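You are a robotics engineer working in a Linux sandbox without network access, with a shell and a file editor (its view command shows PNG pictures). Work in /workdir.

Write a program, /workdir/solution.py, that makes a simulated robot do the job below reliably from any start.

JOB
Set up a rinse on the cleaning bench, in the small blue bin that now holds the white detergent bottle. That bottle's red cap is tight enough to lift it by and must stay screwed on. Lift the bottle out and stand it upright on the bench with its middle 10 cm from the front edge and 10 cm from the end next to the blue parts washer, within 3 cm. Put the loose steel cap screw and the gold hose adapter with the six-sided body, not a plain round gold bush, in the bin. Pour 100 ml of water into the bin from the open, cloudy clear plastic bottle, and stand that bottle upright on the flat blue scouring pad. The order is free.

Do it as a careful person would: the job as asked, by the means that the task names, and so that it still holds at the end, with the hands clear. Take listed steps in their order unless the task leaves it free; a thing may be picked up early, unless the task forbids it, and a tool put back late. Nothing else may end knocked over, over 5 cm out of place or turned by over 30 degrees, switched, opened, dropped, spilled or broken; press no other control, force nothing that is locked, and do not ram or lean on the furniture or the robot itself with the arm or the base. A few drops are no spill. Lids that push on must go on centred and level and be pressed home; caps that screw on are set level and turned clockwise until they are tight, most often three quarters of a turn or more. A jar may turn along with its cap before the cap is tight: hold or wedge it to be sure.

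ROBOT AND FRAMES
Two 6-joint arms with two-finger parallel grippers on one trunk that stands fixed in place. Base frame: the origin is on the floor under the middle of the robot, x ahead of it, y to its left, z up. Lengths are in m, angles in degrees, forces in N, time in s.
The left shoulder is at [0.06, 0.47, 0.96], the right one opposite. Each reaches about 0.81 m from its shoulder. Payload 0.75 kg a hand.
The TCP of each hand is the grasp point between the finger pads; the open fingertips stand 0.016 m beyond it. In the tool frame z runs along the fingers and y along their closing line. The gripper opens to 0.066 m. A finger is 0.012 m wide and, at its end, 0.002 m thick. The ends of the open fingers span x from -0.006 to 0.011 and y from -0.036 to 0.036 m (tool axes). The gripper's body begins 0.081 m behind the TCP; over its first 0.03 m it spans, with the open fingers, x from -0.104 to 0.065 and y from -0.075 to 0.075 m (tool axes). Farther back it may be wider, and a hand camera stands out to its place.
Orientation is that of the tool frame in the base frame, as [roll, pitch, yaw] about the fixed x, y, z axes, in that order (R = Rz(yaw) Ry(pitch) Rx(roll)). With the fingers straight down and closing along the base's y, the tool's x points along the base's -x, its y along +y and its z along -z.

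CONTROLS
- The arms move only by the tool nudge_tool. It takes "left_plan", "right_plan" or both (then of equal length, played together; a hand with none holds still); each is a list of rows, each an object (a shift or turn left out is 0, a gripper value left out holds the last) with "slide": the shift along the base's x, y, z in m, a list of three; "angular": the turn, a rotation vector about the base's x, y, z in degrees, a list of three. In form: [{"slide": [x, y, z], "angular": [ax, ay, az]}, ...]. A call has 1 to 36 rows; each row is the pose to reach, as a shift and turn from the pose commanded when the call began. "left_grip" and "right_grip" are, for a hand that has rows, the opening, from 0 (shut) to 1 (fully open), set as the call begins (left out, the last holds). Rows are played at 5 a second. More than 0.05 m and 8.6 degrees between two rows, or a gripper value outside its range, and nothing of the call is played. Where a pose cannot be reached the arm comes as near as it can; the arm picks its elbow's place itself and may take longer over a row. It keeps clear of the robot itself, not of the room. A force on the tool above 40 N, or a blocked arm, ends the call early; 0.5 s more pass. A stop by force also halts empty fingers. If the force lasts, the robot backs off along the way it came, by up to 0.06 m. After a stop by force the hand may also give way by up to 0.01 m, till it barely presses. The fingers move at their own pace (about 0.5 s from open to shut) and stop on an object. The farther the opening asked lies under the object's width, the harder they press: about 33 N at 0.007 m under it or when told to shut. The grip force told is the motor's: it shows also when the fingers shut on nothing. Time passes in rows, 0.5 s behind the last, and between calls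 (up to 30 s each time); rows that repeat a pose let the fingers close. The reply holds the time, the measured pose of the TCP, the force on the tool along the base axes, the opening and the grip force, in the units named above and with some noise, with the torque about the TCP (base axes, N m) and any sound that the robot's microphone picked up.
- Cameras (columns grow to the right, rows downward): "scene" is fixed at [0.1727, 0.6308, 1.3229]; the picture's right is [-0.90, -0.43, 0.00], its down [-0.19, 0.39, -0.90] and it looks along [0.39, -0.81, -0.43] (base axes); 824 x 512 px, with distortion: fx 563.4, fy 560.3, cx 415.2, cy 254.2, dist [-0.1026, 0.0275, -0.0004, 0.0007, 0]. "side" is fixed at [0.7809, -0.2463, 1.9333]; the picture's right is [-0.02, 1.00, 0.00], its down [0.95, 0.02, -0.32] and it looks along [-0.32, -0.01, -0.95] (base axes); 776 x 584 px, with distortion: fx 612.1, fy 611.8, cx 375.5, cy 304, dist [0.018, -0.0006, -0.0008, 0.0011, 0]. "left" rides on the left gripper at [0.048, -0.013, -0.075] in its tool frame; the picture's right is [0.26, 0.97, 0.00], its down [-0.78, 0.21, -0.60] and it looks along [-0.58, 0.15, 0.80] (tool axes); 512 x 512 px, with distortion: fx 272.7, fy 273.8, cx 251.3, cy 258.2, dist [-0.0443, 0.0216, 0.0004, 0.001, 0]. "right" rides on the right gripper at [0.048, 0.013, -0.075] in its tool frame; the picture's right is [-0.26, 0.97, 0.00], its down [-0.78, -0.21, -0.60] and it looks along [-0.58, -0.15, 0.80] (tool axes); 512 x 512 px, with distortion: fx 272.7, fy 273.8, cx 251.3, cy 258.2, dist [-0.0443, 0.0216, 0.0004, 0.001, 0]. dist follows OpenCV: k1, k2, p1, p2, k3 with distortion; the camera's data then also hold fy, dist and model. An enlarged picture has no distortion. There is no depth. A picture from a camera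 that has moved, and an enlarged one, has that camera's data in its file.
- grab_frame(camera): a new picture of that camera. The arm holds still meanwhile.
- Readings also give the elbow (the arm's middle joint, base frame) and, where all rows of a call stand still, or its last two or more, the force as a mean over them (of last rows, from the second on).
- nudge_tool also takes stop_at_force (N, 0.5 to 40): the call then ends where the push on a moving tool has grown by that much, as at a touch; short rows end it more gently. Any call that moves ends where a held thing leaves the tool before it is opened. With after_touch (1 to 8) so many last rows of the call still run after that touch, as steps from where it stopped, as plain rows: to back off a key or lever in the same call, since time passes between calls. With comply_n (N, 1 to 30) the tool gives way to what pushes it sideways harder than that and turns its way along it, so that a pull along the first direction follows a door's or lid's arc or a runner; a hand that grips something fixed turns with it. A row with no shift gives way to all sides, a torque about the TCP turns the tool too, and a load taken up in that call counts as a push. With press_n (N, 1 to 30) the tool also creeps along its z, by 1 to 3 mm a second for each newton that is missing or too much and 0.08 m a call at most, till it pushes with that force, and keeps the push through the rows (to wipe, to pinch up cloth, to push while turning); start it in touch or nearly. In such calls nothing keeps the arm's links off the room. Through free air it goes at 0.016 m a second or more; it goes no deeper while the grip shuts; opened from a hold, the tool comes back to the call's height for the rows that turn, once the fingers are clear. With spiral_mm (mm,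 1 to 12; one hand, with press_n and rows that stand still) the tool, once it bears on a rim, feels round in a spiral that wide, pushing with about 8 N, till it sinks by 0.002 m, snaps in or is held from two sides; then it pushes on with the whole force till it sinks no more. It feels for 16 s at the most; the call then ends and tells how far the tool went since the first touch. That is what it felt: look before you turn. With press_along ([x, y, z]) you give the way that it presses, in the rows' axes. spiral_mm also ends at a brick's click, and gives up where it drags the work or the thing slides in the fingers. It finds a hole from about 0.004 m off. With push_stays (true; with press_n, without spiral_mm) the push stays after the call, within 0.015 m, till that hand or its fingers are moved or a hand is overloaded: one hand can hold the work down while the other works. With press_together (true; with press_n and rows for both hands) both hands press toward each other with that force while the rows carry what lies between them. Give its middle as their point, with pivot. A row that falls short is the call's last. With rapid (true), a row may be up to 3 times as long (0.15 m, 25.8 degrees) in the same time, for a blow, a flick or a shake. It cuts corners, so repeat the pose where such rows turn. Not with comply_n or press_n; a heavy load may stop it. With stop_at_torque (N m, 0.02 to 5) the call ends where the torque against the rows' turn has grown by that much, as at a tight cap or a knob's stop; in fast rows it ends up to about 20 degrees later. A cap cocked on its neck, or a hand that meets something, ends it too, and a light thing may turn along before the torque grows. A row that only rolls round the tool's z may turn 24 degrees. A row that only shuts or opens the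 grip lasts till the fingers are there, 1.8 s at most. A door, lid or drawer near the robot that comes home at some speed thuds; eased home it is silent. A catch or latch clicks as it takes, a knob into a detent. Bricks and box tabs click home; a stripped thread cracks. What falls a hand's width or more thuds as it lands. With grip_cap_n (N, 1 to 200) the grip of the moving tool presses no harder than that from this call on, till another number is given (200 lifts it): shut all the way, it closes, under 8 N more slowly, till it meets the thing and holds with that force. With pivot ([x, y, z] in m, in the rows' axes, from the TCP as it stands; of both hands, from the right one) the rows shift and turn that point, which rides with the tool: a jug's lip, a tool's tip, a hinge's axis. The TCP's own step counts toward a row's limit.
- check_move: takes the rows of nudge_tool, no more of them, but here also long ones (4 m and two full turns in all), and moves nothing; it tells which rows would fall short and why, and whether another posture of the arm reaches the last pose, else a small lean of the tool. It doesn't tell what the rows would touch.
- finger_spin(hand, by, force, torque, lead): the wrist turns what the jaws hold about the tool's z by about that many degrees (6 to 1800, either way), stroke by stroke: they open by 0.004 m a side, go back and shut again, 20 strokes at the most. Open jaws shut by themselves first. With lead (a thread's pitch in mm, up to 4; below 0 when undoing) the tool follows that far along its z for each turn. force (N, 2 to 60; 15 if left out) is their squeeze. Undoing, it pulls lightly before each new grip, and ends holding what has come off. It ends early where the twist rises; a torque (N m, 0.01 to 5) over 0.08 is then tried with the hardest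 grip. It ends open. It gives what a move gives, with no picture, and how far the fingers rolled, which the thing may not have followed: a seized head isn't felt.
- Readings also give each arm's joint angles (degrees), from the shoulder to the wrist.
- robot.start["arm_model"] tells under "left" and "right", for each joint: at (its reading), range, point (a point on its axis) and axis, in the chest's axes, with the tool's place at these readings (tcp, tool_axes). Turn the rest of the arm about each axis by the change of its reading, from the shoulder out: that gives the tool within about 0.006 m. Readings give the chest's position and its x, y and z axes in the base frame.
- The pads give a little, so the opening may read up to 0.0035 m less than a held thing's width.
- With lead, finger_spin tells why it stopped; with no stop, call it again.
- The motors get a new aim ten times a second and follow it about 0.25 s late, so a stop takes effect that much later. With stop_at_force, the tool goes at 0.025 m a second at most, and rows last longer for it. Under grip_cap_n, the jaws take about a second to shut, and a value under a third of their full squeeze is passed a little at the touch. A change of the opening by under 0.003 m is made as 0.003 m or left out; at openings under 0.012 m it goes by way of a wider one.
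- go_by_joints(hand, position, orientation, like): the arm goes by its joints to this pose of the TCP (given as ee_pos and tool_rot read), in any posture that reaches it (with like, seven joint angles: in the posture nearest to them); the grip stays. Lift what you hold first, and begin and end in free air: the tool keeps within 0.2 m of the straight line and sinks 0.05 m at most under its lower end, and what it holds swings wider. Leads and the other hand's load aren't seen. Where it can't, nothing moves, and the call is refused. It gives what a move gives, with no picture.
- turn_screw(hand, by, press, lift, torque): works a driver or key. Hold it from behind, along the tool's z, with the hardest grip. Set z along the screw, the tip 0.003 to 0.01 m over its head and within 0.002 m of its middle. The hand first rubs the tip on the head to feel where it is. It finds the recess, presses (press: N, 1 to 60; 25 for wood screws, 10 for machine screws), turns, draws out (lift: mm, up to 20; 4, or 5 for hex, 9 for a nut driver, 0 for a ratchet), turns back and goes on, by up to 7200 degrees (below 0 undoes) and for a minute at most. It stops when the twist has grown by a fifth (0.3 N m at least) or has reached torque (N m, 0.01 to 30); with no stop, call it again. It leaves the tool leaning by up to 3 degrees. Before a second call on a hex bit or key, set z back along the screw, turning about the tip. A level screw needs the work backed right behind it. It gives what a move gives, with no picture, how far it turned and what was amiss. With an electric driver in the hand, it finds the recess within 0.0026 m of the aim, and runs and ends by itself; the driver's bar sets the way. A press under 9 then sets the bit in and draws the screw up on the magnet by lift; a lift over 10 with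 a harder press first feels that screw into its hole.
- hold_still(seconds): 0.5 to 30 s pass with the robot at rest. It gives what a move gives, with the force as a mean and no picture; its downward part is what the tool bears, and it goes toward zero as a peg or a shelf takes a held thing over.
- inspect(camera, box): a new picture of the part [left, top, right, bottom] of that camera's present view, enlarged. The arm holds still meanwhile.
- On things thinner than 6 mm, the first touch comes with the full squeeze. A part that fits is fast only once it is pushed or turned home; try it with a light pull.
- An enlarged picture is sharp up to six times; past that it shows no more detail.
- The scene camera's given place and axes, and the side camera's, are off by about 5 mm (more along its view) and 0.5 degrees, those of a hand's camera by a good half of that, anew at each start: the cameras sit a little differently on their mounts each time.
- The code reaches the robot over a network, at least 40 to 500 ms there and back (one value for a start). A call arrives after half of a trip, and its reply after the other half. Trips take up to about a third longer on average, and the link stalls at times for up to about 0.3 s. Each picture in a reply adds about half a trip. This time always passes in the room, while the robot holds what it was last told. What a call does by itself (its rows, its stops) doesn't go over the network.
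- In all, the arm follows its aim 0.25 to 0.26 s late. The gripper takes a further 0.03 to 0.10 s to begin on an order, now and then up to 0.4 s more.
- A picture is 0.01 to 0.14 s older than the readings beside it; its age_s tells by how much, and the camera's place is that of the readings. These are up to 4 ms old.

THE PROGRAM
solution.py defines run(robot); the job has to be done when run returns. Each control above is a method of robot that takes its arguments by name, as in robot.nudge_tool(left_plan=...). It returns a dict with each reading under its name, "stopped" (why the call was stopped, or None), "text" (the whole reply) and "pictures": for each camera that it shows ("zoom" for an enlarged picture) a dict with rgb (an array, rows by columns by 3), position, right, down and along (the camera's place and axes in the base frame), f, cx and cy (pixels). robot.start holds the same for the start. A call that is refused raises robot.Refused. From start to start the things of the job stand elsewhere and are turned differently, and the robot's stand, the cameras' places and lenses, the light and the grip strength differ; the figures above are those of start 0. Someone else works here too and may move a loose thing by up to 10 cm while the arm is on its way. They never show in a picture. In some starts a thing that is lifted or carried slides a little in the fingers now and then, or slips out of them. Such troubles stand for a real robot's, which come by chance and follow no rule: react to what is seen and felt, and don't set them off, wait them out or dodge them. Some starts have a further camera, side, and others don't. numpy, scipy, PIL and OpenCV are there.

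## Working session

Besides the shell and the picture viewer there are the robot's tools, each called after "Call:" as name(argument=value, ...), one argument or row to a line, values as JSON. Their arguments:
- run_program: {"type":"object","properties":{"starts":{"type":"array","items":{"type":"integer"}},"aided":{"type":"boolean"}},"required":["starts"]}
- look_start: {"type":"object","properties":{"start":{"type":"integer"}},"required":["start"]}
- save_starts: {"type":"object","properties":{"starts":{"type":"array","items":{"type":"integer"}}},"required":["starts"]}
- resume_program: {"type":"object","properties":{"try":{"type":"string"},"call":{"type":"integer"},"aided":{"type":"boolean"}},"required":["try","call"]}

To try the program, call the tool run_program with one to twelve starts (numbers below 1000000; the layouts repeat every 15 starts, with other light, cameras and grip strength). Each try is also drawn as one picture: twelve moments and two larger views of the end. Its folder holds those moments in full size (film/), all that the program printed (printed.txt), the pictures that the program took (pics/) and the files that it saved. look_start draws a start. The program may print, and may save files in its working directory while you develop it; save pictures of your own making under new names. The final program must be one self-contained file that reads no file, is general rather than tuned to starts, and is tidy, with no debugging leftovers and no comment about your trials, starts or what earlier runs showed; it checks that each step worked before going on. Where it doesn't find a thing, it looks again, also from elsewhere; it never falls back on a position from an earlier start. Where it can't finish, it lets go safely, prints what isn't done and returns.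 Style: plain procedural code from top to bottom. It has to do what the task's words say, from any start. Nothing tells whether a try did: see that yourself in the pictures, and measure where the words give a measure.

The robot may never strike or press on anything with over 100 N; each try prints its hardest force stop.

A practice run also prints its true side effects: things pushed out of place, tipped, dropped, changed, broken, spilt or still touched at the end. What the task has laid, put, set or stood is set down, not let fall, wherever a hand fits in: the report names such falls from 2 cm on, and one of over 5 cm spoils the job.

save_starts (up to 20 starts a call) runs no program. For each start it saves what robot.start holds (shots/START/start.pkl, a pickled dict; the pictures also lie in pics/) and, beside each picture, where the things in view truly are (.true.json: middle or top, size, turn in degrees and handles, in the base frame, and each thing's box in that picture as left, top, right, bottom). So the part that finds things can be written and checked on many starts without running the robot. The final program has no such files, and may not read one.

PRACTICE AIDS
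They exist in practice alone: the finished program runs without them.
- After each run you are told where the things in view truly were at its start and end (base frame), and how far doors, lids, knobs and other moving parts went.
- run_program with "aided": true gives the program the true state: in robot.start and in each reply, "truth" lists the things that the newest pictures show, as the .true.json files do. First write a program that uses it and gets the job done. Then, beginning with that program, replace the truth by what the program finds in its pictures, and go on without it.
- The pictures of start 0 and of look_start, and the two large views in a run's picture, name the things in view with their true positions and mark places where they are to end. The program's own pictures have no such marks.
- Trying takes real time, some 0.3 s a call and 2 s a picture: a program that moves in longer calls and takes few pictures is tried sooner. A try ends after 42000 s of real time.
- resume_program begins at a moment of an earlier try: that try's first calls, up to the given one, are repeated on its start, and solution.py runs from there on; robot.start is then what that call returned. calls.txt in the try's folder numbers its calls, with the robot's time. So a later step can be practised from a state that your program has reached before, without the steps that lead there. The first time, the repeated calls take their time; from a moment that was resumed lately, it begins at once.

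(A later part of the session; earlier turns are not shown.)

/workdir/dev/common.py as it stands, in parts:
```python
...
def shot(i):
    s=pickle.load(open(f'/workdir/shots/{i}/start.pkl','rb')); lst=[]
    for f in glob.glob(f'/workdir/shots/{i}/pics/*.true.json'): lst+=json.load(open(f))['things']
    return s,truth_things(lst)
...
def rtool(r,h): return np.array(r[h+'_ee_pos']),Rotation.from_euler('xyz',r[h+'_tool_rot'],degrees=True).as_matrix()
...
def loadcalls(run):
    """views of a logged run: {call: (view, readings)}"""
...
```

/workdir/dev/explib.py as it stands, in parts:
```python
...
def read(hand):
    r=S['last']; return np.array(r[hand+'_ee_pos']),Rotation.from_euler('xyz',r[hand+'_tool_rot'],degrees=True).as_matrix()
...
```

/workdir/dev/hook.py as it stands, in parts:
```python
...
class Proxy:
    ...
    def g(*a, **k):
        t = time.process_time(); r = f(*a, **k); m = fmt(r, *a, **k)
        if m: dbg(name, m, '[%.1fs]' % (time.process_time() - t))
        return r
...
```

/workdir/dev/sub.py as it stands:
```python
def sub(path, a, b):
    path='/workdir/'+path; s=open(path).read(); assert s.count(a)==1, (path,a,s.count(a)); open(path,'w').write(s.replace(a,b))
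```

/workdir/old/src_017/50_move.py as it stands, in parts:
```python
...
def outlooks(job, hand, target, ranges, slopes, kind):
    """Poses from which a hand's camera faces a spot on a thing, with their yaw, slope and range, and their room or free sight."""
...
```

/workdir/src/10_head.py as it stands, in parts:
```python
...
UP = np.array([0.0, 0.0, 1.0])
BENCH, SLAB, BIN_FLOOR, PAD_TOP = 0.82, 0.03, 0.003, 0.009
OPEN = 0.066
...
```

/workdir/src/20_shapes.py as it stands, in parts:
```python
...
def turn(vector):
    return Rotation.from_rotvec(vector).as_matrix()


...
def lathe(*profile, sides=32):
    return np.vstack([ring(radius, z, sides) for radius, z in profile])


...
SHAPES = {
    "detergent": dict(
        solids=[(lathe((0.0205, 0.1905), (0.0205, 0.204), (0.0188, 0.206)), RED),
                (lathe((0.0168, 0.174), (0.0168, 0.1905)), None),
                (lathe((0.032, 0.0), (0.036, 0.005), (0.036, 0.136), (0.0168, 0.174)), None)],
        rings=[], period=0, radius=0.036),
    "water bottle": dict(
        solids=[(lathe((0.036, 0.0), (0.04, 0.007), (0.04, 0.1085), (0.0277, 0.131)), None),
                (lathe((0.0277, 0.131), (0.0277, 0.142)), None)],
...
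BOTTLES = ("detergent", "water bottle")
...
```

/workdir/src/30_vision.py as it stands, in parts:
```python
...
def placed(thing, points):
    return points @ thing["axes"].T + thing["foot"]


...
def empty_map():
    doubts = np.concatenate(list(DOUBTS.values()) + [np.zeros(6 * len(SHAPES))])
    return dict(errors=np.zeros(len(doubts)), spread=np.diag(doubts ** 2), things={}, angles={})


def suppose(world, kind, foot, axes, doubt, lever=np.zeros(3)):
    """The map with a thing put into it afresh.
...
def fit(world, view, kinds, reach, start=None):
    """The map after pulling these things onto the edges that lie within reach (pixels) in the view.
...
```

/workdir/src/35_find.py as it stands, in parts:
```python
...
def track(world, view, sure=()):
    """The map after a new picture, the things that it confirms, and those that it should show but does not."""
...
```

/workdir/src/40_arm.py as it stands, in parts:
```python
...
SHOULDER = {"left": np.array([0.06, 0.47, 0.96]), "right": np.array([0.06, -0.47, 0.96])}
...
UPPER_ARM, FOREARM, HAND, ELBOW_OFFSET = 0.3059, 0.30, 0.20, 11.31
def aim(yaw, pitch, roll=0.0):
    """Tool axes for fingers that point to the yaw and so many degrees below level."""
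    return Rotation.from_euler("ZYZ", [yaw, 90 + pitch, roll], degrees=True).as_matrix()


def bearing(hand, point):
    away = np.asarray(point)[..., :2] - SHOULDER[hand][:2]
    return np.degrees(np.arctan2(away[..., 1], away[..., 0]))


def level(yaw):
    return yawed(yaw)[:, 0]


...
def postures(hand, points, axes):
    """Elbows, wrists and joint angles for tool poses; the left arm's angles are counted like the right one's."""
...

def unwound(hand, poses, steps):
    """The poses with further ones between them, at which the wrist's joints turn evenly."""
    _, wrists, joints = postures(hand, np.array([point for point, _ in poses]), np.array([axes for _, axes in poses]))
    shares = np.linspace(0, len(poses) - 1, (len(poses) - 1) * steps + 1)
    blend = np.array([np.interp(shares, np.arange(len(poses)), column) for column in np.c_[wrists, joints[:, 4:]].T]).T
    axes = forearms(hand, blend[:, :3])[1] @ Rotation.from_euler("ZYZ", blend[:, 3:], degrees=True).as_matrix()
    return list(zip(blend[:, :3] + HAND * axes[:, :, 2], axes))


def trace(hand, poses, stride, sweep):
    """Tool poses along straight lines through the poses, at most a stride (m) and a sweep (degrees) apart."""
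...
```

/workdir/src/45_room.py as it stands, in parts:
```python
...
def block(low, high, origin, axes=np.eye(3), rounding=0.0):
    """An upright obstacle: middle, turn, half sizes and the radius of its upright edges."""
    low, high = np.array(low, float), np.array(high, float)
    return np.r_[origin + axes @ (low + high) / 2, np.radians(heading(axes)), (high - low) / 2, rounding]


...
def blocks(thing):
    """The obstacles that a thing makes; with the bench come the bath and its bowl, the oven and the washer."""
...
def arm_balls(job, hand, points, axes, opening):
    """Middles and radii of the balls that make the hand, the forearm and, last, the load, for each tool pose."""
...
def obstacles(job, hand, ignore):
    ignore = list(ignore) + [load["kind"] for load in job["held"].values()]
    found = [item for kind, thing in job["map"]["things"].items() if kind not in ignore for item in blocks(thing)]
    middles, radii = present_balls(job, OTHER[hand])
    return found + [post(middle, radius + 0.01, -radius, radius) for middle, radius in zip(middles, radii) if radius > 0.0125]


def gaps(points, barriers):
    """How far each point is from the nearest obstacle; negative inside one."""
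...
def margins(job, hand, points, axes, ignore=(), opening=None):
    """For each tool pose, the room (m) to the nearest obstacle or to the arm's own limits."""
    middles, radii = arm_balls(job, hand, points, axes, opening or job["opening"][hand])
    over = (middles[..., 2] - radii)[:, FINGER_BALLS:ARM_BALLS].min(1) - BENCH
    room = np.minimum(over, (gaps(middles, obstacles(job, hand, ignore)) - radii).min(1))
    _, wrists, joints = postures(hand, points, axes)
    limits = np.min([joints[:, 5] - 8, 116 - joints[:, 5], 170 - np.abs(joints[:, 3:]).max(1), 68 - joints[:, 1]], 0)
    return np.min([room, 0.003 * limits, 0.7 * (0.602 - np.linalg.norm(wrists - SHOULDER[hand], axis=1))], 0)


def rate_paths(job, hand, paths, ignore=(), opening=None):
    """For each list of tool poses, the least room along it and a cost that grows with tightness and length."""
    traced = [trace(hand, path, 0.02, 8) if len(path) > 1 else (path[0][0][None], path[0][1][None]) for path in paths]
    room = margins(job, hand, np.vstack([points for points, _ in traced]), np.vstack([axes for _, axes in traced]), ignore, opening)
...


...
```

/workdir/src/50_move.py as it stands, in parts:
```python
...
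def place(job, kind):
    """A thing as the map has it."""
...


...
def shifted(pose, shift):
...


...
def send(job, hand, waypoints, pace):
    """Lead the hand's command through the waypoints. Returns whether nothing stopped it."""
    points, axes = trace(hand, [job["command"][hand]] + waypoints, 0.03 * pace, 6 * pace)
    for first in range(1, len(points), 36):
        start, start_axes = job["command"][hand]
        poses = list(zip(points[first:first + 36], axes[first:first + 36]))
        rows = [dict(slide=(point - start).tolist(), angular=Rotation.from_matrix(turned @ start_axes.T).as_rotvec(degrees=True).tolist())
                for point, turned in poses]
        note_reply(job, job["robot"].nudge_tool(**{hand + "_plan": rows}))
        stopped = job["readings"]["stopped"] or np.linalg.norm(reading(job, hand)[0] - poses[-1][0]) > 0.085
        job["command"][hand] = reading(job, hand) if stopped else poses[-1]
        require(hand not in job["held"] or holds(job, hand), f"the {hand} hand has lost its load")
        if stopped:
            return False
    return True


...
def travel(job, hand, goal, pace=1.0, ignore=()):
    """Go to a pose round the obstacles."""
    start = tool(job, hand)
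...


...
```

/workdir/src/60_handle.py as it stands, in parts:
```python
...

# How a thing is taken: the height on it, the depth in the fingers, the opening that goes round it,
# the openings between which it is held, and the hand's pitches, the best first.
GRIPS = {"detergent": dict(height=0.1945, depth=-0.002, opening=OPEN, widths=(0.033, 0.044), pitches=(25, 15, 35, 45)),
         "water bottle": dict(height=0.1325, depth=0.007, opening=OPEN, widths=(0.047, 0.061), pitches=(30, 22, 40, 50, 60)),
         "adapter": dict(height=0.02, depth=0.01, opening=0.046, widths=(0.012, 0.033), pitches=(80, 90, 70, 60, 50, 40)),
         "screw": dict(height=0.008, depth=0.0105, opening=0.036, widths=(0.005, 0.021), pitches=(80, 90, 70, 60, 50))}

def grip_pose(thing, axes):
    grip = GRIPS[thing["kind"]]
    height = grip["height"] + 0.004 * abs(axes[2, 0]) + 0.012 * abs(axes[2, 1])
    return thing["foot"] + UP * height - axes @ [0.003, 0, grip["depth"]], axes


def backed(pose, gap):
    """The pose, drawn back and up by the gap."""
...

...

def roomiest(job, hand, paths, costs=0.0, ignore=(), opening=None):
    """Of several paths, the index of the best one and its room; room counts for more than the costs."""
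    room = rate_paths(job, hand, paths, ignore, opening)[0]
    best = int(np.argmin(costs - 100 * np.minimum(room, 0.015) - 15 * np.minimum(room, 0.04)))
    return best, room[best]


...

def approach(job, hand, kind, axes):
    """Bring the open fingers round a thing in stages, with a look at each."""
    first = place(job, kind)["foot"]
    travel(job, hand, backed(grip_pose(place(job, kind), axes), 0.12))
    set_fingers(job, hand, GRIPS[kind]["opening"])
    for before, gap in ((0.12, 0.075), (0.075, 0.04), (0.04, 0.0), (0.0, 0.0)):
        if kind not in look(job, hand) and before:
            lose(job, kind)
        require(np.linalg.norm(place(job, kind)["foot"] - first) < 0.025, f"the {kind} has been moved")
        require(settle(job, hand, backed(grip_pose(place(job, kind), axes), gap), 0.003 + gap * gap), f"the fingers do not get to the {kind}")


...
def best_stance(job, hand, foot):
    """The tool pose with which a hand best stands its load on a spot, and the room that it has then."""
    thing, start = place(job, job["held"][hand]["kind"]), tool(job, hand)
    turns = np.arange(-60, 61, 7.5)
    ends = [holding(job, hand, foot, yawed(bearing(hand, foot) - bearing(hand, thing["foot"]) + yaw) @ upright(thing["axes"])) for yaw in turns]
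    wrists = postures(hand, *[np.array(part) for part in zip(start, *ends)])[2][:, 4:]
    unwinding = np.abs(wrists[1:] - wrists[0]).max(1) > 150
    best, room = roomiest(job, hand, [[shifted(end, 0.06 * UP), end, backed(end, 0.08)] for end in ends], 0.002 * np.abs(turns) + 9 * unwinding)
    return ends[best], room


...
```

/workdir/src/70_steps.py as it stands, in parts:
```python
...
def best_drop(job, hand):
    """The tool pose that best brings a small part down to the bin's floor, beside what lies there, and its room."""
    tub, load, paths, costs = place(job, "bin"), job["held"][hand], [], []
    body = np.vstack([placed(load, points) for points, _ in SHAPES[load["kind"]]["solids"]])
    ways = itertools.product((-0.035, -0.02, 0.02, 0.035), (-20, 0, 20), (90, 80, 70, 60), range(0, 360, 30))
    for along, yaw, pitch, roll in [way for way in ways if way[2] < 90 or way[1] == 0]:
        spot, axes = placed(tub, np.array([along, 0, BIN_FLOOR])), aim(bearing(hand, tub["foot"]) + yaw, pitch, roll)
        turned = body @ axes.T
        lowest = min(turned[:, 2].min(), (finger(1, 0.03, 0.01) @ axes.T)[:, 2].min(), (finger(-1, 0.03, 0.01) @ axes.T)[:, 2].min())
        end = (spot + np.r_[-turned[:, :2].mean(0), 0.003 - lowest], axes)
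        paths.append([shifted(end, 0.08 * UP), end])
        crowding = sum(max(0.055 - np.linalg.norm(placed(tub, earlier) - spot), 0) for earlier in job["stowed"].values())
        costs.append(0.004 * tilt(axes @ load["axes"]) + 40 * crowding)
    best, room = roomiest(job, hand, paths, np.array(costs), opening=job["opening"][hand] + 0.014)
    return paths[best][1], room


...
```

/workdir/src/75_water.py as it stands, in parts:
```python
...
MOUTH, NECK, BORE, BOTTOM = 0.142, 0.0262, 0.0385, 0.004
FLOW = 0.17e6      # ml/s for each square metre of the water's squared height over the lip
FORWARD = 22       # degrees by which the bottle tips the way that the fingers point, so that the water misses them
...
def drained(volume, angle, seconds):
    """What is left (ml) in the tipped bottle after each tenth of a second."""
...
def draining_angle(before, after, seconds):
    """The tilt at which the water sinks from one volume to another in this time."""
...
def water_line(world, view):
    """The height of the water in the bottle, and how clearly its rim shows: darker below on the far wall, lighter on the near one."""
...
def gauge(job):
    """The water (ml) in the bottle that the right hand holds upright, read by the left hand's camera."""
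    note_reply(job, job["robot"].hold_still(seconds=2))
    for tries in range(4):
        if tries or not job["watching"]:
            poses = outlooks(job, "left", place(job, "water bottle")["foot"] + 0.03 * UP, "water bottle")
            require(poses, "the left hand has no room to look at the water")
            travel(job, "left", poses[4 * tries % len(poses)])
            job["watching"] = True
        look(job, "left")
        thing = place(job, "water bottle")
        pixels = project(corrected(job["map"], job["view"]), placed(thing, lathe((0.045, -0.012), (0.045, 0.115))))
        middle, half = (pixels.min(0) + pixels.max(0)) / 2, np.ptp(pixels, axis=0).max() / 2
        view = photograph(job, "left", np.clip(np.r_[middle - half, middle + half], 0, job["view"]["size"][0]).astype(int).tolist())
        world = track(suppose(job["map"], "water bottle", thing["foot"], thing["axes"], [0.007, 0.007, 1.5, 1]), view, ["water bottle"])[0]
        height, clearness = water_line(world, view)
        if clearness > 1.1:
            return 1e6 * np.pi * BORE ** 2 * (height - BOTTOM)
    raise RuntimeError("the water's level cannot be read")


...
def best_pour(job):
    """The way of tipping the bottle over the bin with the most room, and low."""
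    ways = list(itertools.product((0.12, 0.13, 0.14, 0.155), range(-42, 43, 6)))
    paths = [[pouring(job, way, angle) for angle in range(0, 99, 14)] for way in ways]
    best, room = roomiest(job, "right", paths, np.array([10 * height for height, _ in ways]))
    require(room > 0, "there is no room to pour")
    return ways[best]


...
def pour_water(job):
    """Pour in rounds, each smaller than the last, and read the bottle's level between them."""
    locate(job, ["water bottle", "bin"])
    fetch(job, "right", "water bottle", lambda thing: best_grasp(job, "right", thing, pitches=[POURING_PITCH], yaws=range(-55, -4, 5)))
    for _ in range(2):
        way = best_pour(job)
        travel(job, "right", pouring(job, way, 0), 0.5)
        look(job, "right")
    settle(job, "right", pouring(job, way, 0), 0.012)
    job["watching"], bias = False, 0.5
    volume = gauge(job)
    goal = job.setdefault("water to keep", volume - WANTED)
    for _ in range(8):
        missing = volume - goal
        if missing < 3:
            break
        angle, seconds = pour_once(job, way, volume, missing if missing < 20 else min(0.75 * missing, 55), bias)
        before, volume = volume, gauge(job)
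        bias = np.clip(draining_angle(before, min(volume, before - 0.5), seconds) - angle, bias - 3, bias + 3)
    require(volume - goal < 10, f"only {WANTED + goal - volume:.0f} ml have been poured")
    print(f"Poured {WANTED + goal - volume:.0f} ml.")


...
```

View /workdir/dev/m1.png

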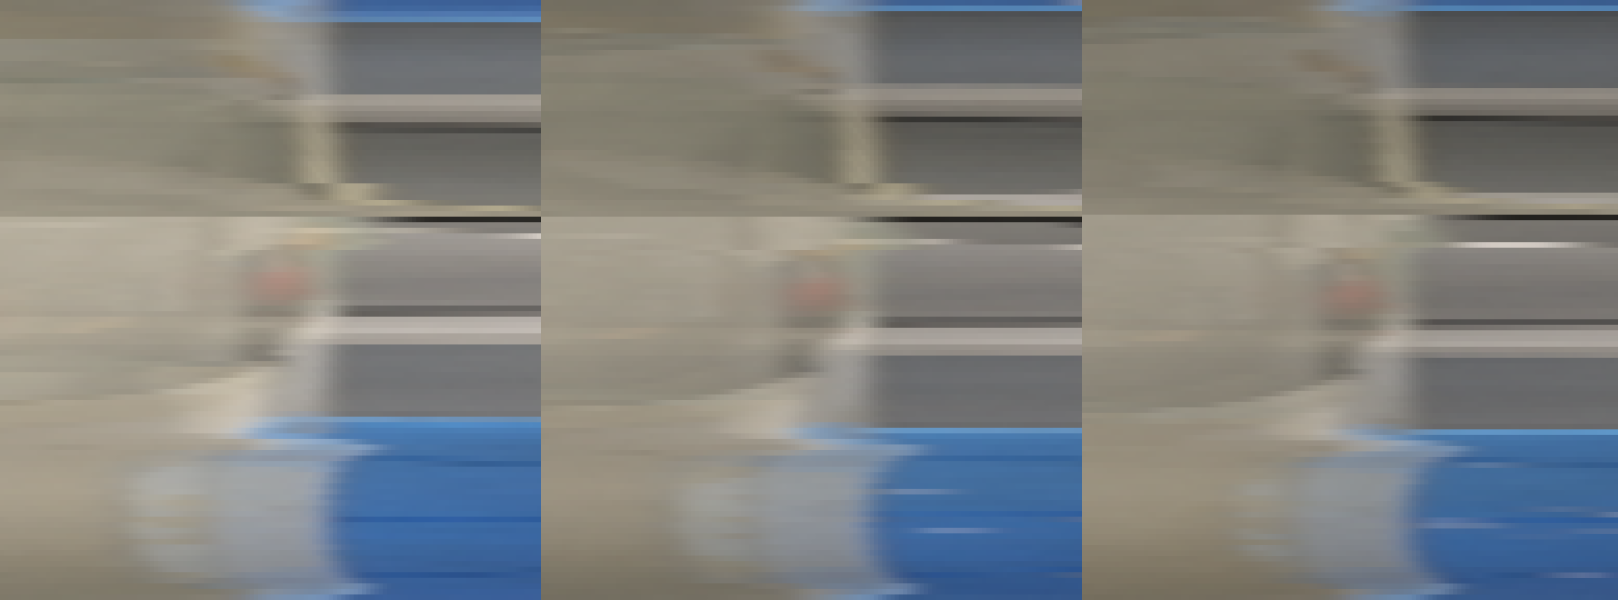

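```bash
cd /workdir && cat > dev/t_gauge.py <<'EOF'
exec(open('/workdir/dev/common.py').read())
def cases(run):
    D,start,V,get=loadcalls(run)
    for n in V:
        if D['calls'][n-1][0]=='inspect' and V[n][0]=='left':
            M=[m for m in D['marks'] if m[0]<n][-1]; v,r,t=get(n)
            yield n,dict(v,**M[1]),M[2],r
def world_of(things,th):
    w=empty_map(); w['spread']=w['spread']*1e-6
    for k,t in things.items(): w=suppose(w,k,t['foot'],t['axes'],[0.002,0.001,0.1,1])
    return suppose(w,'water bottle',th['foot'],th['axes'],[0.007,0.007,1.5,1])
C=[(run,)+c for run in sys.argv[1:] for c in cases(run)]
for prof in ([(0.036,0),(0.04,0.007)],[(0.035,0),(0.0386,0.002),(0.04,0.0062)],[(0.035,0),(0.0388,0.0016),(0.04,0.005)],[(0.034,0),(0.0382,0.0018),(0.04,0.006)]):
    SHAPES['water bottle']['solids'][0]=(lathe(*prof,(0.04,0.1085),(0.0277,0.131)),None)
    print(prof)
    for run,n,v,things,r in C:
        th=things['water bottle']; w0=world_of(things,th)
        w=fit(w0,v,['water bottle'],32); t=w['things']['water bottle']
        h,c=water_line(w,v)
        print('  ',run,n,'rel',((t['foot']-r['right_ee_pos'])*1000).round(1),'sup %.1f'%t['support'],'level %.1f'%(h*1000),'ml %.0f'%(1e6*np.pi*BORE**2*(h-BOTTOM)),'clear %.2f'%c)
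EOF
python dev/t_gauge.py 018 017
```

```text
[(0.036, 0), (0.04, 0.007)]
   018 141 rel [   4.8    6.5 -145.6] sup 65.3 level 45.2 ml 192 clear 2.05
   018 152 rel [   6.1    4.1 -145. ] sup 64.2 level 31.8 ml 129 clear 1.98
   018 163 rel [   5.4    4.1 -145.2] sup 64.9 level 29.2 ml 117 clear 1.90
   018 174 rel [   4.6    4.  -145.1] sup 63.8 level 27.5 ml 109 clear 1.91
   018 185 rel [   2.2    5.  -144.8] sup 64.8 level 19.8 ml 74 clear 2.01
   017 71 rel [   4.5    4.8 -144.8] sup 63.4 level 45.7 ml 194 clear 2.08
   017 81 rel [ 46.9 126.7 -21.6] sup 48.8 level 7.8 ml 18 clear 0.32
   017 91 rel [   1.6    2.8 -144.4] sup 66.6 level 35.4 ml 146 clear 1.86
   017 101 rel [ 49.5 126.  -14.5] sup 44.3 level 75.4 ml 332 clear 0.35
   017 111 rel [  -0.3    3.5 -145.6] sup 71.1 level 28.0 ml 112 clear 1.87
   017 121 rel [ 48.8 126.8  -6.7] sup 49.1 level 67.5 ml 296 clear 0.40
   017 131 rel [   1.8    6.9 -143.4] sup 69.9 level 20.1 ml 75 clear 1.74
[(0.035, 0), (0.0386, 0.002), (0.04, 0.0062)]
   018 141 rel [   4.9    4.8 -145.9] sup 72.1 level 45.2 ml 192 clear 2.05
   018 152 rel [   6.1    2.8 -145.4] sup 69.4 level 32.0 ml 130 clear 2.00
   018 163 rel [   5.4    2.8 -145.7] sup 71.0 level 29.4 ml 118 clear 1.91
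   018 174 rel [   4.6    2.3 -145.6] sup 70.4 level 27.6 ml 110 clear 1.93
   018 185 rel [   2.1    3.6 -145.3] sup 68.9 level 19.8 ml 74 clear 2.03
   017 71 rel [   5.2    3.9 -144.9] sup 71.5 level 45.7 ml 194 clear 2.08
   017 81 rel [ 46.9 126.8 -21.6] sup 49.2 level 7.8 ml 18 clear 0.32
   017 91 rel [   1.4    2.9 -143.8] sup 69.1 level 35.2 ml 145 clear 1.85
   017 101 rel [ 52.6 121.9 -15.4] sup 45.7 level 73.9 ml 325 clear 0.35
   017 111 rel [  -0.8    4.1 -143.2] sup 74.9 level 26.8 ml 106 clear 1.78
   017 121 rel [ 48.8 127.   -6.7] sup 49.5 level 67.7 ml 297 clear 0.40
   017 131 rel [   2.8    5.6 -143.8] sup 73.4 level 19.7 ml 73 clear 1.76
[(0.035, 0), (0.0388, 0.0016), (0.04, 0.005)]
   018 141 rel [   4.9    4.2 -145.5] sup 71.2 level 44.8 ml 190 clear 2.06
   018 152 rel [   6.1    2.3 -145. ] sup 70.2 level 31.6 ml 129 clear 1.99
   018 163 rel [   5.4    2.4 -145.3] sup 71.1 level 28.8 ml 115 clear 1.93
   018 174 rel [   4.7    1.9 -145.1] sup 69.9 level 27.0 ml 107 clear 1.93
   018 185 rel [   2.2    3.2 -144.9] sup 71.8 level 19.3 ml 71 clear 2.03
   017 71 rel [   5.7    3.3 -144.6] sup 71.6 level 45.1 ml 191 clear 2.08
   017 81 rel [ 47.  126.7 -21.7] sup 50.0 level 7.8 ml 18 clear 0.32
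   017 91 rel [   1.8    2.4 -143.3] sup 74.1 level 34.5 ml 142 clear 1.85
   017 101 rel [ 52.7 121.8 -15.4] sup 45.6 level 73.7 ml 325 clear 0.35
   017 111 rel [  -0.1    3.2 -143.4] sup 72.6 level 26.3 ml 104 clear 1.81
   017 121 rel [ 48.8 127.   -6.7] sup 48.6 level 67.7 ml 297 clear 0.40
   017 131 rel [   2.5    5.6 -143.6] sup 70.6 level 19.5 ml 72 clear 1.78
[(0.034, 0), (0.0382, 0.0018), (0.04, 0.006)]
   018 141 rel [   4.8    5.  -146. ] sup 72.6 level 45.4 ml 193 clear 2.06
   018 152 rel [   6.1    3.  -145.6] sup 69.9 level 32.2 ml 131 clear 2.00
   018 163 rel [   5.4    3.  -145.8] sup 69.2 level 29.6 ml 119 clear 1.91
   018 174 rel [   4.6    2.6 -145.6] sup 71.0 level 27.8 ml 111 clear 1.93
   018 185 rel [   2.1    3.9 -145.4] sup 70.9 level 20.0 ml 75 clear 2.03
   017 71 rel [   5.     4.2 -144.6] sup 70.6 level 45.6 ml 194 clear 2.08
   017 81 rel [ 46.9 126.9 -21.7] sup 49.9 level 7.8 ml 18 clear 0.33
   017 91 rel [   1.3    3.  -143.9] sup 68.4 level 35.3 ml 146 clear 1.85
   017 101 rel [ 52.7 122.  -15.4] sup 45.6 level 73.9 ml 325 clear 0.35
   017 111 rel [  -0.9    4.2 -143.5] sup 70.6 level 27.1 ml 108 clear 1.79
   017 121 rel [ 48.7 127.2  -6.6] sup 48.4 level 67.8 ml 297 clear 0.40
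   017 131 rel [   2.6    5.8 -143.7] sup 72.6 level 19.8 ml 74 clear 1.76
```

```bash
cd /workdir && cat dev/sub.py && cat > dev/t_flow2.py <<'EOF'
exec(open('/workdir/dev/common.py').read())
R=[(192,130,85.4,6.7),(130,118,85.3,9.1),(118,110,86.85,7.1),(110,74,90.01,6.8),(194,145,83.9,7.5),(145,106,87.8,7.5),(106,73,90.4,7.5)]
for F in (0.1e6,0.17e6,0.3e6,0.5e6,1e6):
    FLOW=F; print(F,[round(draining_angle(a,b,s)-t,2) for a,b,t,s in R])
FLOW=0.17e6
for a in (80,82,84,86,88,90,92,94,96): print(a,[round(drained(190,a,s)[-1]) for s in (2,4,6,9,15,60)])
EOF
python dev/t_flow2.py
```

```text
def sub(path, a, b):
    path='/workdir/'+path; s=open(path).read(); assert s.count(a)==1, (path,a,s.count(a)); open(path,'w').write(s.replace(a,b))
100000.0 [np.float64(2.6), np.float64(0.7), np.float64(-0.1), np.float64(1.99), np.float64(2.1), np.float64(1.2), np.float64(1.35)]
170000.0 [np.float64(0.85), np.float64(0.2), np.float64(-0.6), np.float64(0.74), np.float64(0.6), np.float64(-0.05), np.float64(0.1)]
300000.0 [np.float64(-0.4), np.float64(-0.3), np.float64(-1.1), np.float64(-0.26), np.float64(-0.4), np.float64(-1.05), np.float64(-0.65)]
500000.0 [np.float64(-1.15), np.float64(-0.55), np.float64(-1.35), np.float64(-0.76), np.float64(-0.9), np.float64(-1.55), np.float64(-1.15)]
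1000000.0 [np.float64(-1.65), np.float64(-1.05), np.float64(-1.85), np.float64(-1.26), np.float64(-1.65), np.float64(-2.3), np.float64(-1.65)]
80 [188, 186, 184, 182, 179, 171]
82 [181, 175, 171, 166, 159, 147]
84 [172, 161, 154, 146, 138, 123]
86 [161, 145, 135, 126, 116, 101]
88 [149, 128, 116, 105, 94, 79]
90 [135, 110, 96, 85, 73, 59]
92 [120, 92, 77, 65, 54, 41]
94 [105, 73, 58, 46, 36, 25]
96 [89, 56, 41, 30, 21, 14]
```

```bash
cd /workdir && python - <<'EOF'
exec(open('/workdir/dev/common.py').read())
D=pickle.load(open('runs/018_start0/calls.pkl','rb'))
for n in (229,230):
    c=D['calls'][n-1]; print(c[1]['left_plan'][:3]); print(c[2]['text'][:900]); print([k for k in c[2]])
import collections
rows=[]
for f in glob.glob('runs/*/calls.pkl'):
    D=pickle.load(open(f,'rb'))
    for name,kw,r in D['calls']:
        if name=='nudge_tool':
            h='left' if 'left_plan' in kw else 'right'
            rows.append((r[h+'_joint angles'][3],np.linalg.norm(r[h+'_ft_force']),bool(r['stopped'])))
            if r['stopped']: print(f,np.round(r[h+'_joint angles']),r['stopped'][:90])
rows=np.array(rows)
for a in range(20,130,10):
    s=rows[(rows[:,0]>=a)&(rows[:,0]<a+10)]
    if len(s): print(a,len(s),np.percentile(s[:,1],[50,90,100]).round(0))
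EOF
```

```text
[{'slide': [-0.0006806183635652552, 0.016104450616843232, -0.004713970516751154], 'angular': [0.23406255019533537, 0.3811222567122307, 3.3037464003240022]}, {'slide': [-0.0013612367271305104, 0.032208901233686464, -0.00942794103350253], 'angular': [0.46177668799506466, 0.7663236192328359, 6.636280635611898]}, {'slide': [-0.0020418550906957655, 0.0483133518505297, -0.014141911550253905], 'angular': [0.682891436022006, 1.1558715843915313, 9.99834569409793]}]
clock: 490.7
left_ee_pos: [0.6151, 0.0017, 1.0154]
left_tool_rot: [173.7, -66.0, -61.2]
left_ft_force: [-20.2, 12.0, -4.6]
left_moment: [-0.13, -0.13, 0.24]
left_width: 0.0545
left_finger_force: 32.6
left_joint angles: [31.5, 51.3, 0.0, 39.6, 54.4, 42.1, 120.1]
left_elbow: [0.2911, 0.3281, 1.1009]
right_ee_pos: [0.3062, -0.3661, 1.1686]
right_tool_rot: [-176.1, 17.6, -154.6]
right_ft_force: [-2.9, -1.6, -7.5]
right_moment: [0.18, -0.35, 0.02]
right_width: 0.066
right_finger_force: 0.1
right_joint angles: [25.9, -25.5, 0.0, 95.6, -4.0, 92.3, 0.3]
right_elbow: [-0.008, -0.5029, 1.2561]
left joints allow a turn about the tool's z of: [290.0, -50.0]
chest position: [0.0, 0.0, 0.9601]
chest axes: [[1.0, 0.0, 0.0], [0.0, 1.0, 0.0], [0.0, 0.0, 1.0]]
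stops so far: 1, the hardest at 48 N
stopped in row 3 (left hand): the force on the tool passed its limit at 48 N (the readings are from after the 
['stopped', 'text', 'clock', 'left_ee_pos', 'left_tool_rot', 'left_ft_force', 'left_moment', 'left_width', 'left_finger_force', 'left_joint angles', 'left_elbow', 'right_ee_pos', 'right_tool_rot', 'right_ft_force', 'right_moment', 'right_width', 'right_finger_force', 'right_joint angles', 'right_elbow', "left joints allow a turn about the tool's z of", 'chest position', 'chest axes', 'stops so far', 'stopped in row 3 (left hand)', 'truth', 'pictures']
[{'slide': [-0.012145206369762462, 0.0002469331896122564, 0.012788021690013585], 'angular': [-0.13665723713704858, -0.08231290316578453, -0.1472639746969094]}, {'slide': [-0.024290412739524925, 0.000493866379224513, 0.02557604338002717], 'angular': [-0.2742092115649626, -0.1631266175533783, -0.3106881744560307]}, {'slide': [-0.036435619109287276, 0.000740799568836769, 0.038364065070040976], 'angular': [-0.4126769352520098, -0.24237275852169246, -0.49076381912057904]}]
clock: 492.7
left_ee_pos: [0.6046, -0.0002, 0.9876]
left_tool_rot: [170.9, -62.9, -59.0]
left_ft_force: [-18.1, 10.1, -4.4]
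left_moment: [-0.07, 0.02, 0.03]
left_width: 0.0545
left_finger_force: 32.6
left_joint angles: [32.2, 50.8, 0.0, 44.2, 54.4, 41.4, 119.6]
left_elbow: [0.2881, 0.3258, 1.1028]
right_ee_pos: [0.3062, -0.3661, 1.1688]
right_tool_rot: [-176.1, 17.7, -154.6]
right_ft_force: [-0.2, 0.0, -1.6]
right_moment: [0.09, -0.12, 0.03]
right_width: 0.066
right_finger_force: 0.1
right_joint angles: [25.9, -25.5, 0.0, 95.6, -4.0, 92.4, 0.3]
right_elbow: [-0.008, -0.5029, 1.2561]
left joints allow a turn about the tool's z of: [290.0, -50.0]
chest position: [0.0, 0.0, 0.9601]
chest axes: [[1.0, 0.0, 0.0], [0.0, 1.0, 0.0], [0.0, 0.0, 1.0]]
stops so far: 2, the hardest at 48 N
stopped in row 3 (left hand): the force on the tool passed its limit at 40 N (the readings are from after the s
['stopped', 'text', 'clock', 'left_ee_pos', 'left_tool_rot', 'left_ft_force', 'left_moment', 'left_width', 'left_finger_force', 'left_joint angles', 'left_elbow', 'right_ee_pos', 'right_tool_rot', 'right_ft_force', 'right_moment', 'right_width', 'right_finger_force', 'right_joint angles', 'right_elbow', "left joints allow a turn about the tool's z of", 'chest position', 'chest axes', 'stops so far', 'stopped in row 3 (left hand)', 'truth', 'pictures']
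runs/009_start3/calls.pkl [ 65.  43.   0.  48. -25.  36.  34.] stopped in row 3 (right hand): the force on the tool passed its limit at 40 N (the reading
runs/018_start0/calls.pkl [ 32.  51.   0.  40.  54.  42. 120.] stopped in row 3 (left hand): the force on the tool passed its limit at 48 N (the readings
runs/018_start0/calls.pkl [ 32.  51.   0.  44.  54.  41. 120.] stopped in row 3 (left hand): the force on the tool passed its limit at 40 N (the readings
30 3 [24. 31. 33.]
40 32 [16. 32. 35.]
50 41 [15. 30. 32.]
60 89 [ 7. 23. 25.]
70 94 [16. 21. 25.]
80 82 [14. 21. 23.]
90 143 [ 9. 15. 20.]
100 54 [11. 15. 16.]
110 47 [12. 14. 15.]
120 2 [12. 12. 12.]
```

```bash
cd /workdir && python - <<'EOF'
import pickle
D=pickle.load(open('runs/018_start0/calls.pkl','rb'))
print(D['calls'][228][2]['stopped'])
import numpy as np
c=np.array(D['start']['left_ee_pos'])
for n,(name,kw,r) in enumerate(D['calls'],1):
    if 'left_plan' in kw:
        c=c+kw['left_plan'][-1]['slide']
        if n>224 and n<229: print(n,c.round(4),r['left_ee_pos'])
kw=D['calls'][229][1]; print(len(kw['left_plan']))
kw=D['calls'][230][1]; print(kw['left_plan'][-1],D['calls'][229][2]['left_ee_pos'],D['calls'][230][2]['left_ee_pos'])
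EOF
```

```text
stopped in row 3 (left hand): the force on the tool passed its limit at 48 N (the readings are from after the stop); the commanded pose is now the measured one
225 [ 0.6107 -0.0064  0.9894] [0.6095, -0.005, 0.9613]
226 [ 0.6107 -0.0064  0.9894] [0.6096, -0.005, 0.9616]
227 [ 0.6107 -0.0064  1.08  ] [0.6105, -0.0053, 1.0721]
30
{'slide': [-0.47933453001908555, 0.19913969534308842, 0.1958165129208591], 'angular': [-32.55954850105553, 112.83369064883212, 126.12570691454795]} [0.6046, -0.0002, 0.9876] [0.1288, 0.193, 1.1995]
```

```bash
cd /workdir && cp -r src old/src_018 && python - <<'EOF'
exec(open('dev/sub.py').read())
sub('src/20_shapes.py','lathe((0.036, 0.0), (0.04, 0.007), (0.04, 0.1085), (0.0277, 0.131))','lathe((0.035, 0.0), (0.0386, 0.002), (0.04, 0.0062), (0.04, 0.1085), (0.0277, 0.131))')
sub('src/75_water.py','''        world = track(suppose(job["map"], "water bottle", thing["foot"], thing["axes"], [0.007, 0.007, 1.5, 1]), view, ["water bottle"])[0]
''','''        world = fit(suppose(job["map"], "water bottle", thing["foot"], thing["axes"], [0.007, 0.007, 1.5, 1]), view, ["water bottle"], 32)
''')
sub('src/75_water.py','FLOW = 0.17e6 ','FLOW = 0.22e6 ')
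sub('src/75_water.py','job["watching"], bias = False, 0.5','job["watching"], bias = False, 0.0')
sub('src/75_water.py','''        bias = np.clip(draining_angle(before, min(volume, before - 0.5), seconds) - angle, bias - 3, bias + 3)
''','''        bias += 0.7 * np.clip(draining_angle(before, min(volume, before - 0.5), seconds) - angle - bias, -4, 4)
''')
sub('src/75_water.py','if missing < 3:','if missing < 4:')
sub('src/40_arm.py','''def unwound(hand''','''def stretch(hand, points, axes):
    """How far the wrist is from the shoulder."""
    return np.linalg.norm(points - HAND * axes[..., 2] - SHOULDER[hand], axis=-1)


def unwound(hand''')
sub('src/45_room.py','''    _, wrists, joints = postures(hand, points, axes)
    limits''','''    joints = postures(hand, points, axes)[2]
    limits''')
sub('src/45_room.py','0.7 * (0.602 - np.linalg.norm(wrists - SHOULDER[hand], axis=1))','0.4 * (0.592 - stretch(hand, points, axes))')
sub('src/50_move.py','''    """Lead the hand's command through the waypoints. Returns whether nothing stopped it."""
    points, axes = trace(hand, [job["command"][hand]] + waypoints, 0.03 * pace, 6 * pace)
    for first in range(1, len(points), 36):
''','''    """Lead the hand's command through the waypoints. Returns whether nothing stopped it.

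    A stretched arm goes slowly, since its friction would pass for a push.
    """
    points, axes = trace(hand, [job["command"][hand]] + waypoints, 0.003 * pace, 0.6 * pace)
    speed = np.minimum(np.clip((0.6 - stretch(hand, points, axes)) / 0.08, 0.2 / pace, 1), 1)
    row = np.ceil(np.cumsum(0.1 / speed[1:]))
    ends = 1 + np.flatnonzero(np.diff(row, append=np.inf))
    points, axes = points[ends], axes[ends]
    for first in range(0, len(points), 36):
''')
sub('src/60_handle.py','''    height = grip["height"] + 0.004 * abs(axes[2, 0]) + 0.012 * abs(axes[2, 1])
''','''    height = grip["height"] + 0.004 * abs(axes[2, 0]) + 0.012 * abs(axes[2, 1]) + grip["slope"] * abs(axes[2, 2])
''')
sub('src/60_handle.py','''# How a thing is taken: the height on it, the depth in the fingers, the opening that goes round it,
# the openings between which it is held, and the hand's pitches, the best first.
GRIPS = {"detergent": dict(height=0.1945, depth''','''# How a thing is taken: the height on it and what steep fingers add to that, the depth in the fingers, the
# opening that goes round it, the openings between which it is held, and the hand's pitches, the best first.
GRIPS = {"detergent": dict(height=0.1945, slope=0.0, depth''')
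sub('src/60_handle.py','dict(height=0.1325, depth','dict(height=0.1288, slope=0.01, depth')
sub('src/60_handle.py','dict(height=0.02, depth','dict(height=0.02, slope=0.0, depth')
sub('src/60_handle.py','dict(height=0.008, depth','dict(height=0.008, slope=0.0, depth')
s=open('src/60_handle.py').read()
a=s.index('def roomiest'); b=s.index('def approach')
s=s[:a]+'''def roomiest(room, costs):
    """Of several choices, the index of the best one and its room; room counts for more than the costs."""
    best = int(np.argmin(np.array(costs) - 100 * np.minimum(room, 0.015) - 15 * np.minimum(room, 0.04)))
    return best, room[best]


def grasps(job, hand, thing, pitches, yaws):
    """The ways in which a hand could take a thing: the tool's axes, the pitch, the room and the cost of each."""
    kind, ways, paths = thing["kind"], [], []
    for yaw, pitch, roll in itertools.product(yaws if kind in BOTTLES else yaws[::2], pitches, [180] if kind in BOTTLES else range(0, 360, 15)):
        axes = aim(bearing(hand, thing["foot"]) + yaw, pitch, roll)
        askew = abs(axes[:, 1] @ thing["axes"][:, 0]) if kind == "screw" else 0.0
        if abs(axes[2, 1]) < 0.3 and askew < 0.25 and (pitch < 90 or yaw == 0):
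            start = grip_pose(thing, axes)
            paths.append([backed(start, 0.1), start, shifted(start, 0.08 * UP)])
            ways.append((axes, pitch, 0.004 * abs(pitch - pitches[0]) + 0.001 * abs(yaw) + askew + abs(axes[2, 1])))
    axes, pitch, costs = map(np.array, zip(*ways))
    return axes, pitch, rate_paths(job, hand, paths, [kind], GRIPS[kind]["opening"])[0], costs


def best_grasp(job, hand, thing, goal=None, pitches=None, yaws=range(-60, 61, 10)):
    """The tool's axes with which a hand best takes a thing, and stands it at the goal, and the room that it has then."""
    pitches = pitches or GRIPS[thing["kind"]]["pitches"]
    axes, pitch, room, costs = grasps(job, hand, thing, pitches, yaws)
    if goal is not None:
        there = grasps(job, hand, dict(thing, foot=goal), pitches, yaws)[2]
        room = np.minimum(room, [there[pitch == each].max() for each in pitch])
    best, room = roomiest(room, costs)
    return axes[best], room


'''+s[b:]
open('src/60_handle.py','w').write(s)
sub('src/60_handle.py','''    best, room = roomiest(job, hand, [[shifted(end, 0.06 * UP), end, backed(end, 0.08)] for end in ends], 0.002 * np.abs(turns) + 9 * unwinding)
''','''    paths = [[shifted(end, 0.06 * UP), end, backed(end, 0.08)] for end in ends]
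    best, room = roomiest(rate_paths(job, hand, paths)[0], 0.002 * np.abs(turns) + 9 * unwinding)
''')
sub('src/70_steps.py','roomiest(job, hand, paths, np.array(costs), opening=job["opening"][hand] + 0.014)','roomiest(rate_paths(job, hand, paths, opening=job["opening"][hand] + 0.014)[0], costs)')
sub('src/75_water.py','roomiest(job, "right", paths, np.array([10 * height for height, _ in ways]))','roomiest(rate_paths(job, "right", paths)[0], [10 * height for height, _ in ways])')
EOF
cat > dev/simk.py <<'EOF'
# kinematic dry run of the planner on the true layouts: simk.py start [start...] [v] [jK]
exec(open('/workdir/dev/common.py').read())
VERB='v' in sys.argv
WID={'detergent':0.0372,'water bottle':0.0555,'adapter':0.02,'screw':0.011}
class Refused(Exception): pass
class Fake:
    Refused=Refused
    def __init__(s,start): s.start=start; s.r={k:v for k,v in start.items() if k!='pictures'}; s.log=[]; s.n=0; s.job=None; s.rows=0
    def nudge_tool(s,**kw):
        h='left' if 'left_plan' in kw else 'right'; job=s.job; p,R=rtool(s.r,h); rows=kw[h+'_plan']; s.n+=1; s.rows+=len(rows)
        P=np.array([p+r['slide'] for r in rows]); A=np.array([turn(np.radians(r['angular']))@R for r in rows])
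        PP=np.vstack([p[None],P]); AA=np.vstack([R[None],A])
        assert np.linalg.norm(np.diff(PP,axis=0),axis=1).max()<0.05 and Rotation.from_matrix(AA[1:]@AA[:-1].transpose(0,2,1)).magnitude().max()<np.radians(8.6) and len(rows)<=36
        if job and job['map']['things']:
            ign=[k for k,t in job['map']['things'].items() if k in GRIPS and np.linalg.norm(PP-t['foot']-UP*GRIPS[k]['height'],axis=1).min()<0.05]
            m,rad=arm_balls(job,h,P,A,job['opening'][h]); g=(gaps(m,obstacles(job,h,ign))-rad).min()
            q=postures(h,P,A)[2]; st=[f.name for f in __import__('traceback').extract_stack() if f.filename=='sol']
            s.log.append((g,stretch(h,P,A).max(),np.abs(np.diff(postures(h,PP,AA)[2],axis=0)).max(),h,job['held'].get(h,{}).get('kind'),'>'.join(st[2:-1]),P[-1].round(2)))
        s.r=dict(s.r,stopped=None,clock=s.r['clock']+0.2*len(rows)+0.8)
        s.r[h+'_ee_pos']=P[-1]; s.r[h+'_tool_rot']=Rotation.from_matrix(A[-1]).as_euler('xyz',degrees=True)
        s.r[h+'_joint angles']=postures(h,P[-1:],A[-1:])[2][0]*np.resize([1 if h=='right' else -1,1],7)
        if h+'_grip' in kw: s.r[h+'_width']=max(kw[h+'_grip']*OPEN,WID[job['held'][h]['kind']] if h in job['held'] else 0)
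        return s.r
    def hold_still(s,seconds): return s.r
def look(job,camera): return list(job['map']['things'])
def survey(job):
    for k,t in TRUTH.items():
        if k not in job['stowed'] and k not in job['map']['things']: job['map']=suppose(job['map'],k,t['foot'],t['axes'],[0.002,0.001,0.1,1])
    job['robot'].job=job; job['surveys']+=1; job['vol']=190
def foreign_area(*a): return 500
def gauge(job):
    if not job['watching']:
        poses=outlooks(job,'left',place(job,'water bottle')['foot']+0.03*UP,'water bottle'); require(poses,'no outlook'); travel(job,'left',poses[0]); job['watching']=True
    job['vol']-=50; return job['vol']+50
_take=take
def take(job,hand,kind,grasp):
    NOTES.append('%s:%s p%.0f r%.0f'%(hand[0],kind[:3],np.degrees(np.arcsin(-grasp[0][2,2])),1000*grasp[1])); return _take(job,hand,kind,grasp)
_ss=shared_spot
def shared_spot(*a):
    r=_ss(*a); NOTES.append('spot(%.0f,%.0f)'%(100*r[0],100*r[1])); return r
_req=require
def require(c,t):
    if not c: NOTES.append('TROUBLE '+t)
    _req(c,t)
def jiggle(T,seed):
    rng=np.random.default_rng(seed); k=rng.choice(['adapter','screw','water bottle','pad','bin'])
    for _ in range(200):
        d=level(rng.uniform(0,360))*rng.uniform(0.04,0.1); t=dict(T[k],foot=T[k]['foot']+d); loc=t['foot']-T['bench']['foot']
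        B=[b for o in T.values() if o['kind']!=k and not(k=='bin' and o['kind']=='detergent') for b in blocks(o)]+[block([-0.075,-0.05,0],[0.075,0.05,0.02],o['foot'],o['axes']) for o in T.values() if o['kind'] in('bin','pad') and o['kind']!=k]
        pts=placed(t,np.vstack([p for p,_ in SHAPES[k]['solids']])); pts[:,2]=BENCH+0.01; l=pts-T['bench']['foot']
        if gaps(pts,B).min()>0.01 and l[:,0].min()>0.005 and l[:,1].max()<-0.005 and l[:,0].max()<(0.46 if k=='pad' else 0.35) and np.linalg.norm(pts[:,:2]-T['bench']['foot'][:2]-[0.1,-0.1],axis=1).min()>0.045:
            T[k]=t
            if k=='bin': T['detergent']=dict(T['detergent'],foot=T['detergent']['foot']+d)
            return '%s->(%.0f,%.0f)'%(k,*(t['foot'][:2]*100))
J=[int(a[1:]) for a in sys.argv[1:] if a[0]=='j']
for i in [int(a) for a in sys.argv[1:] if a.isdigit()]:
    s,TRUTH=shot(i); NOTES=[jiggle(TRUTH,100*J[0]+i) or ''] if J else []; R=Fake(s); t0=time.time()
    out=[]; print_=print; print=lambda *a: out.append(a[0]); run(R); print=print_
    L=R.log; g=min(L,key=lambda e:e[0]); st=max(L,key=lambda e:e[1]); dq=max(L,key=lambda e:e[2])
    print(i,' '.join(NOTES),[o for o in out if 'Poured' not in o] or '','| calls',R.n,'t %.0f cpu %.0f'%(R.r['clock'],time.time()-t0))
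    print('    gap %.0f %s %s | stretch %.3f %s %s | dq %.0f %s'%(1000*g[0],g[3][0],g[5][-40:],st[1],st[3][0],st[5][-40:],dq[2],dq[5][-30:]),flush=True)
    if VERB:
        for e in L: print('      %.0f %.3f %.0f'%(1000*e[0],e[1],e[2]),*e[3:])
EOF
(python dev/simk.py 0 1 2 3 4 5 6 7 > /tmp/a.txt 2>&1 &  python dev/simk.py 8 9 10 11 12 13 14 > /tmp/b.txt 2>&1; wait); cat /tmp/a.txt /tmp/b.txt
```

```text
0 r:det p15 r20 r:ada p80 r32 r:scr p80 r45 r:wat p22 r45 spot(40,-1) l:wat p40 r25  | calls 102 t 231 cpu 17
    gap 8 l stand_water_bottle>set_down>travel>move | stretch 0.575 l stand_water_bottle>set_down>travel>move | dq 14 pour_water>pour_once>tip>nudge
Traceback (most recent call last):
  File "/workdir/dev/simk.py", line 58, in <module>
    out=[]; print_=print; print=lambda *a: out.append(a[0]); run(R); print=print_
                                                             ~~~^^^
  File "sol", line 1452, in run
  File "sol", line 1427, in attempt
  File "sol", line 1447, in <lambda>
  File "sol", line 1238, in stow
  File "sol", line 1170, in fetch
  File "/workdir/dev/simk.py", line 40, in shared_spot
    r=_ss(*a); NOTES.append('spot(%.0f,%.0f)'%(100*r[0],100*r[1])); return r
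  File "sol", line 1160, in shared_spot
  File "sol", line 1170, in <lambda>
  File "sol", line 1045, in best_grasp
IndexError: boolean index did not match indexed array along axis 0; size of axis is 82 but size of corresponding boolean axis is 80
8 r:det p15 r16 r:ada p50 r37 r:scr p70 r16 r:wat p22 r31 spot(35,4) l:wat p40 r36  | calls 103 t 246 cpu 18
    gap 11 r <lambda>>stow>settle>nudge | stretch 0.571 r <lambda>>stow>travel>move | dq 14 pour_water>pour_once>tip>nudge
9 l:det p25 r26 r:ada p50 r28 r:scr p70 r39 r:wat p22 r30 spot(35,9) l:wat p30 r39  | calls 103 t 237 cpu 16
    gap 9 r <lambda>>stow>settle>nudge | stretch 0.579 l <lambda>>let_go>withdraw>nudge | dq 13 pour_water>pour_once>tip>nudge
10 l:det p15 r16 r:ada p70 r33 r:scr p80 r30 TROUBLE the right hand finds no free way spot(35,-5) r:scr p80 r33 TROUBLE the right hand finds no free way spot(35,-5) r:scr p80 r33 TROUBLE the right hand finds no free way spot(35,-5) r:scr p80 r33 TROUBLE the right hand finds no free way spot(35,-5) r:wat p22 r28 spot(35,9) l:wat p30 r37 ['Not done: put the screw in the bin (the right hand finds no free way).'] | calls 173 t 359 cpu 28
    gap 12 l stand_water_bottle>set_down>lower>nudge | stretch 0.598 l <lambda>>let_go>withdraw>nudge | dq 11 pour_water>pour_once>tip>nudge
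11 r:det p15 r30 r:ada p60 r35 r:scr p80 r39 r:wat p22 r21 spot(35,-1) l:wat p22 r29 TROUBLE the left hand has no room to set the water bottle down spot(35,-1) l:wat p22 r29 TROUBLE the left hand has no room to set the water bottle down spot(35,-1) l:wat p22 r29 TROUBLE the left hand has no room to set the water bottle down spot(35,-1) l:wat p22 r29 TROUBLE the left hand has no room to set the water bottle down spot(35,-1) ['Not done: stand the water bottle on the pad (the left hand has no room to set the water bottle down).'] | calls 164 t 357 cpu 24
    gap 12 r stand_detergent>take | stretch 0.558 r <lambda>>stow>travel>move | dq 9 pour_water>pour_once>tip>nudge
12 r:det p15 r30 r:ada p70 r46 r:scr p90 r54 r:wat p22 r39 spot(35,-1) l:wat p22 r26  | calls 103 t 240 cpu 16
    gap 7 l r_bottle>set_down>release>withdraw>nudge | stretch 0.575 r <lambda>>stow>travel>move | dq 13 pour_water>pour_once>tip>nudge
13 r:det p15 r30 r:ada p80 r36 r:scr p60 r18 r:wat p22 r44 spot(35,-1) l:wat p40 r33  | calls 102 t 229 cpu 18
    gap 12 l stand_water_bottle>set_down>travel>move | stretch 0.561 l stand_water_bottle>set_down>travel>move | dq 14 etch>take>approach>travel>move
14 r:det p15 r16 r:ada p70 r20 r:scr p80 r16 r:wat p22 r44 spot(35,4) l:wat p30 r24  | calls 102 t 237 cpu 16
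    gap 11 r <lambda>>stow>release>withdraw>nudge | stretch 0.579 r <lambda>>stow>travel>move | dq 10 pour_water>pour_once>tip>nudge
```

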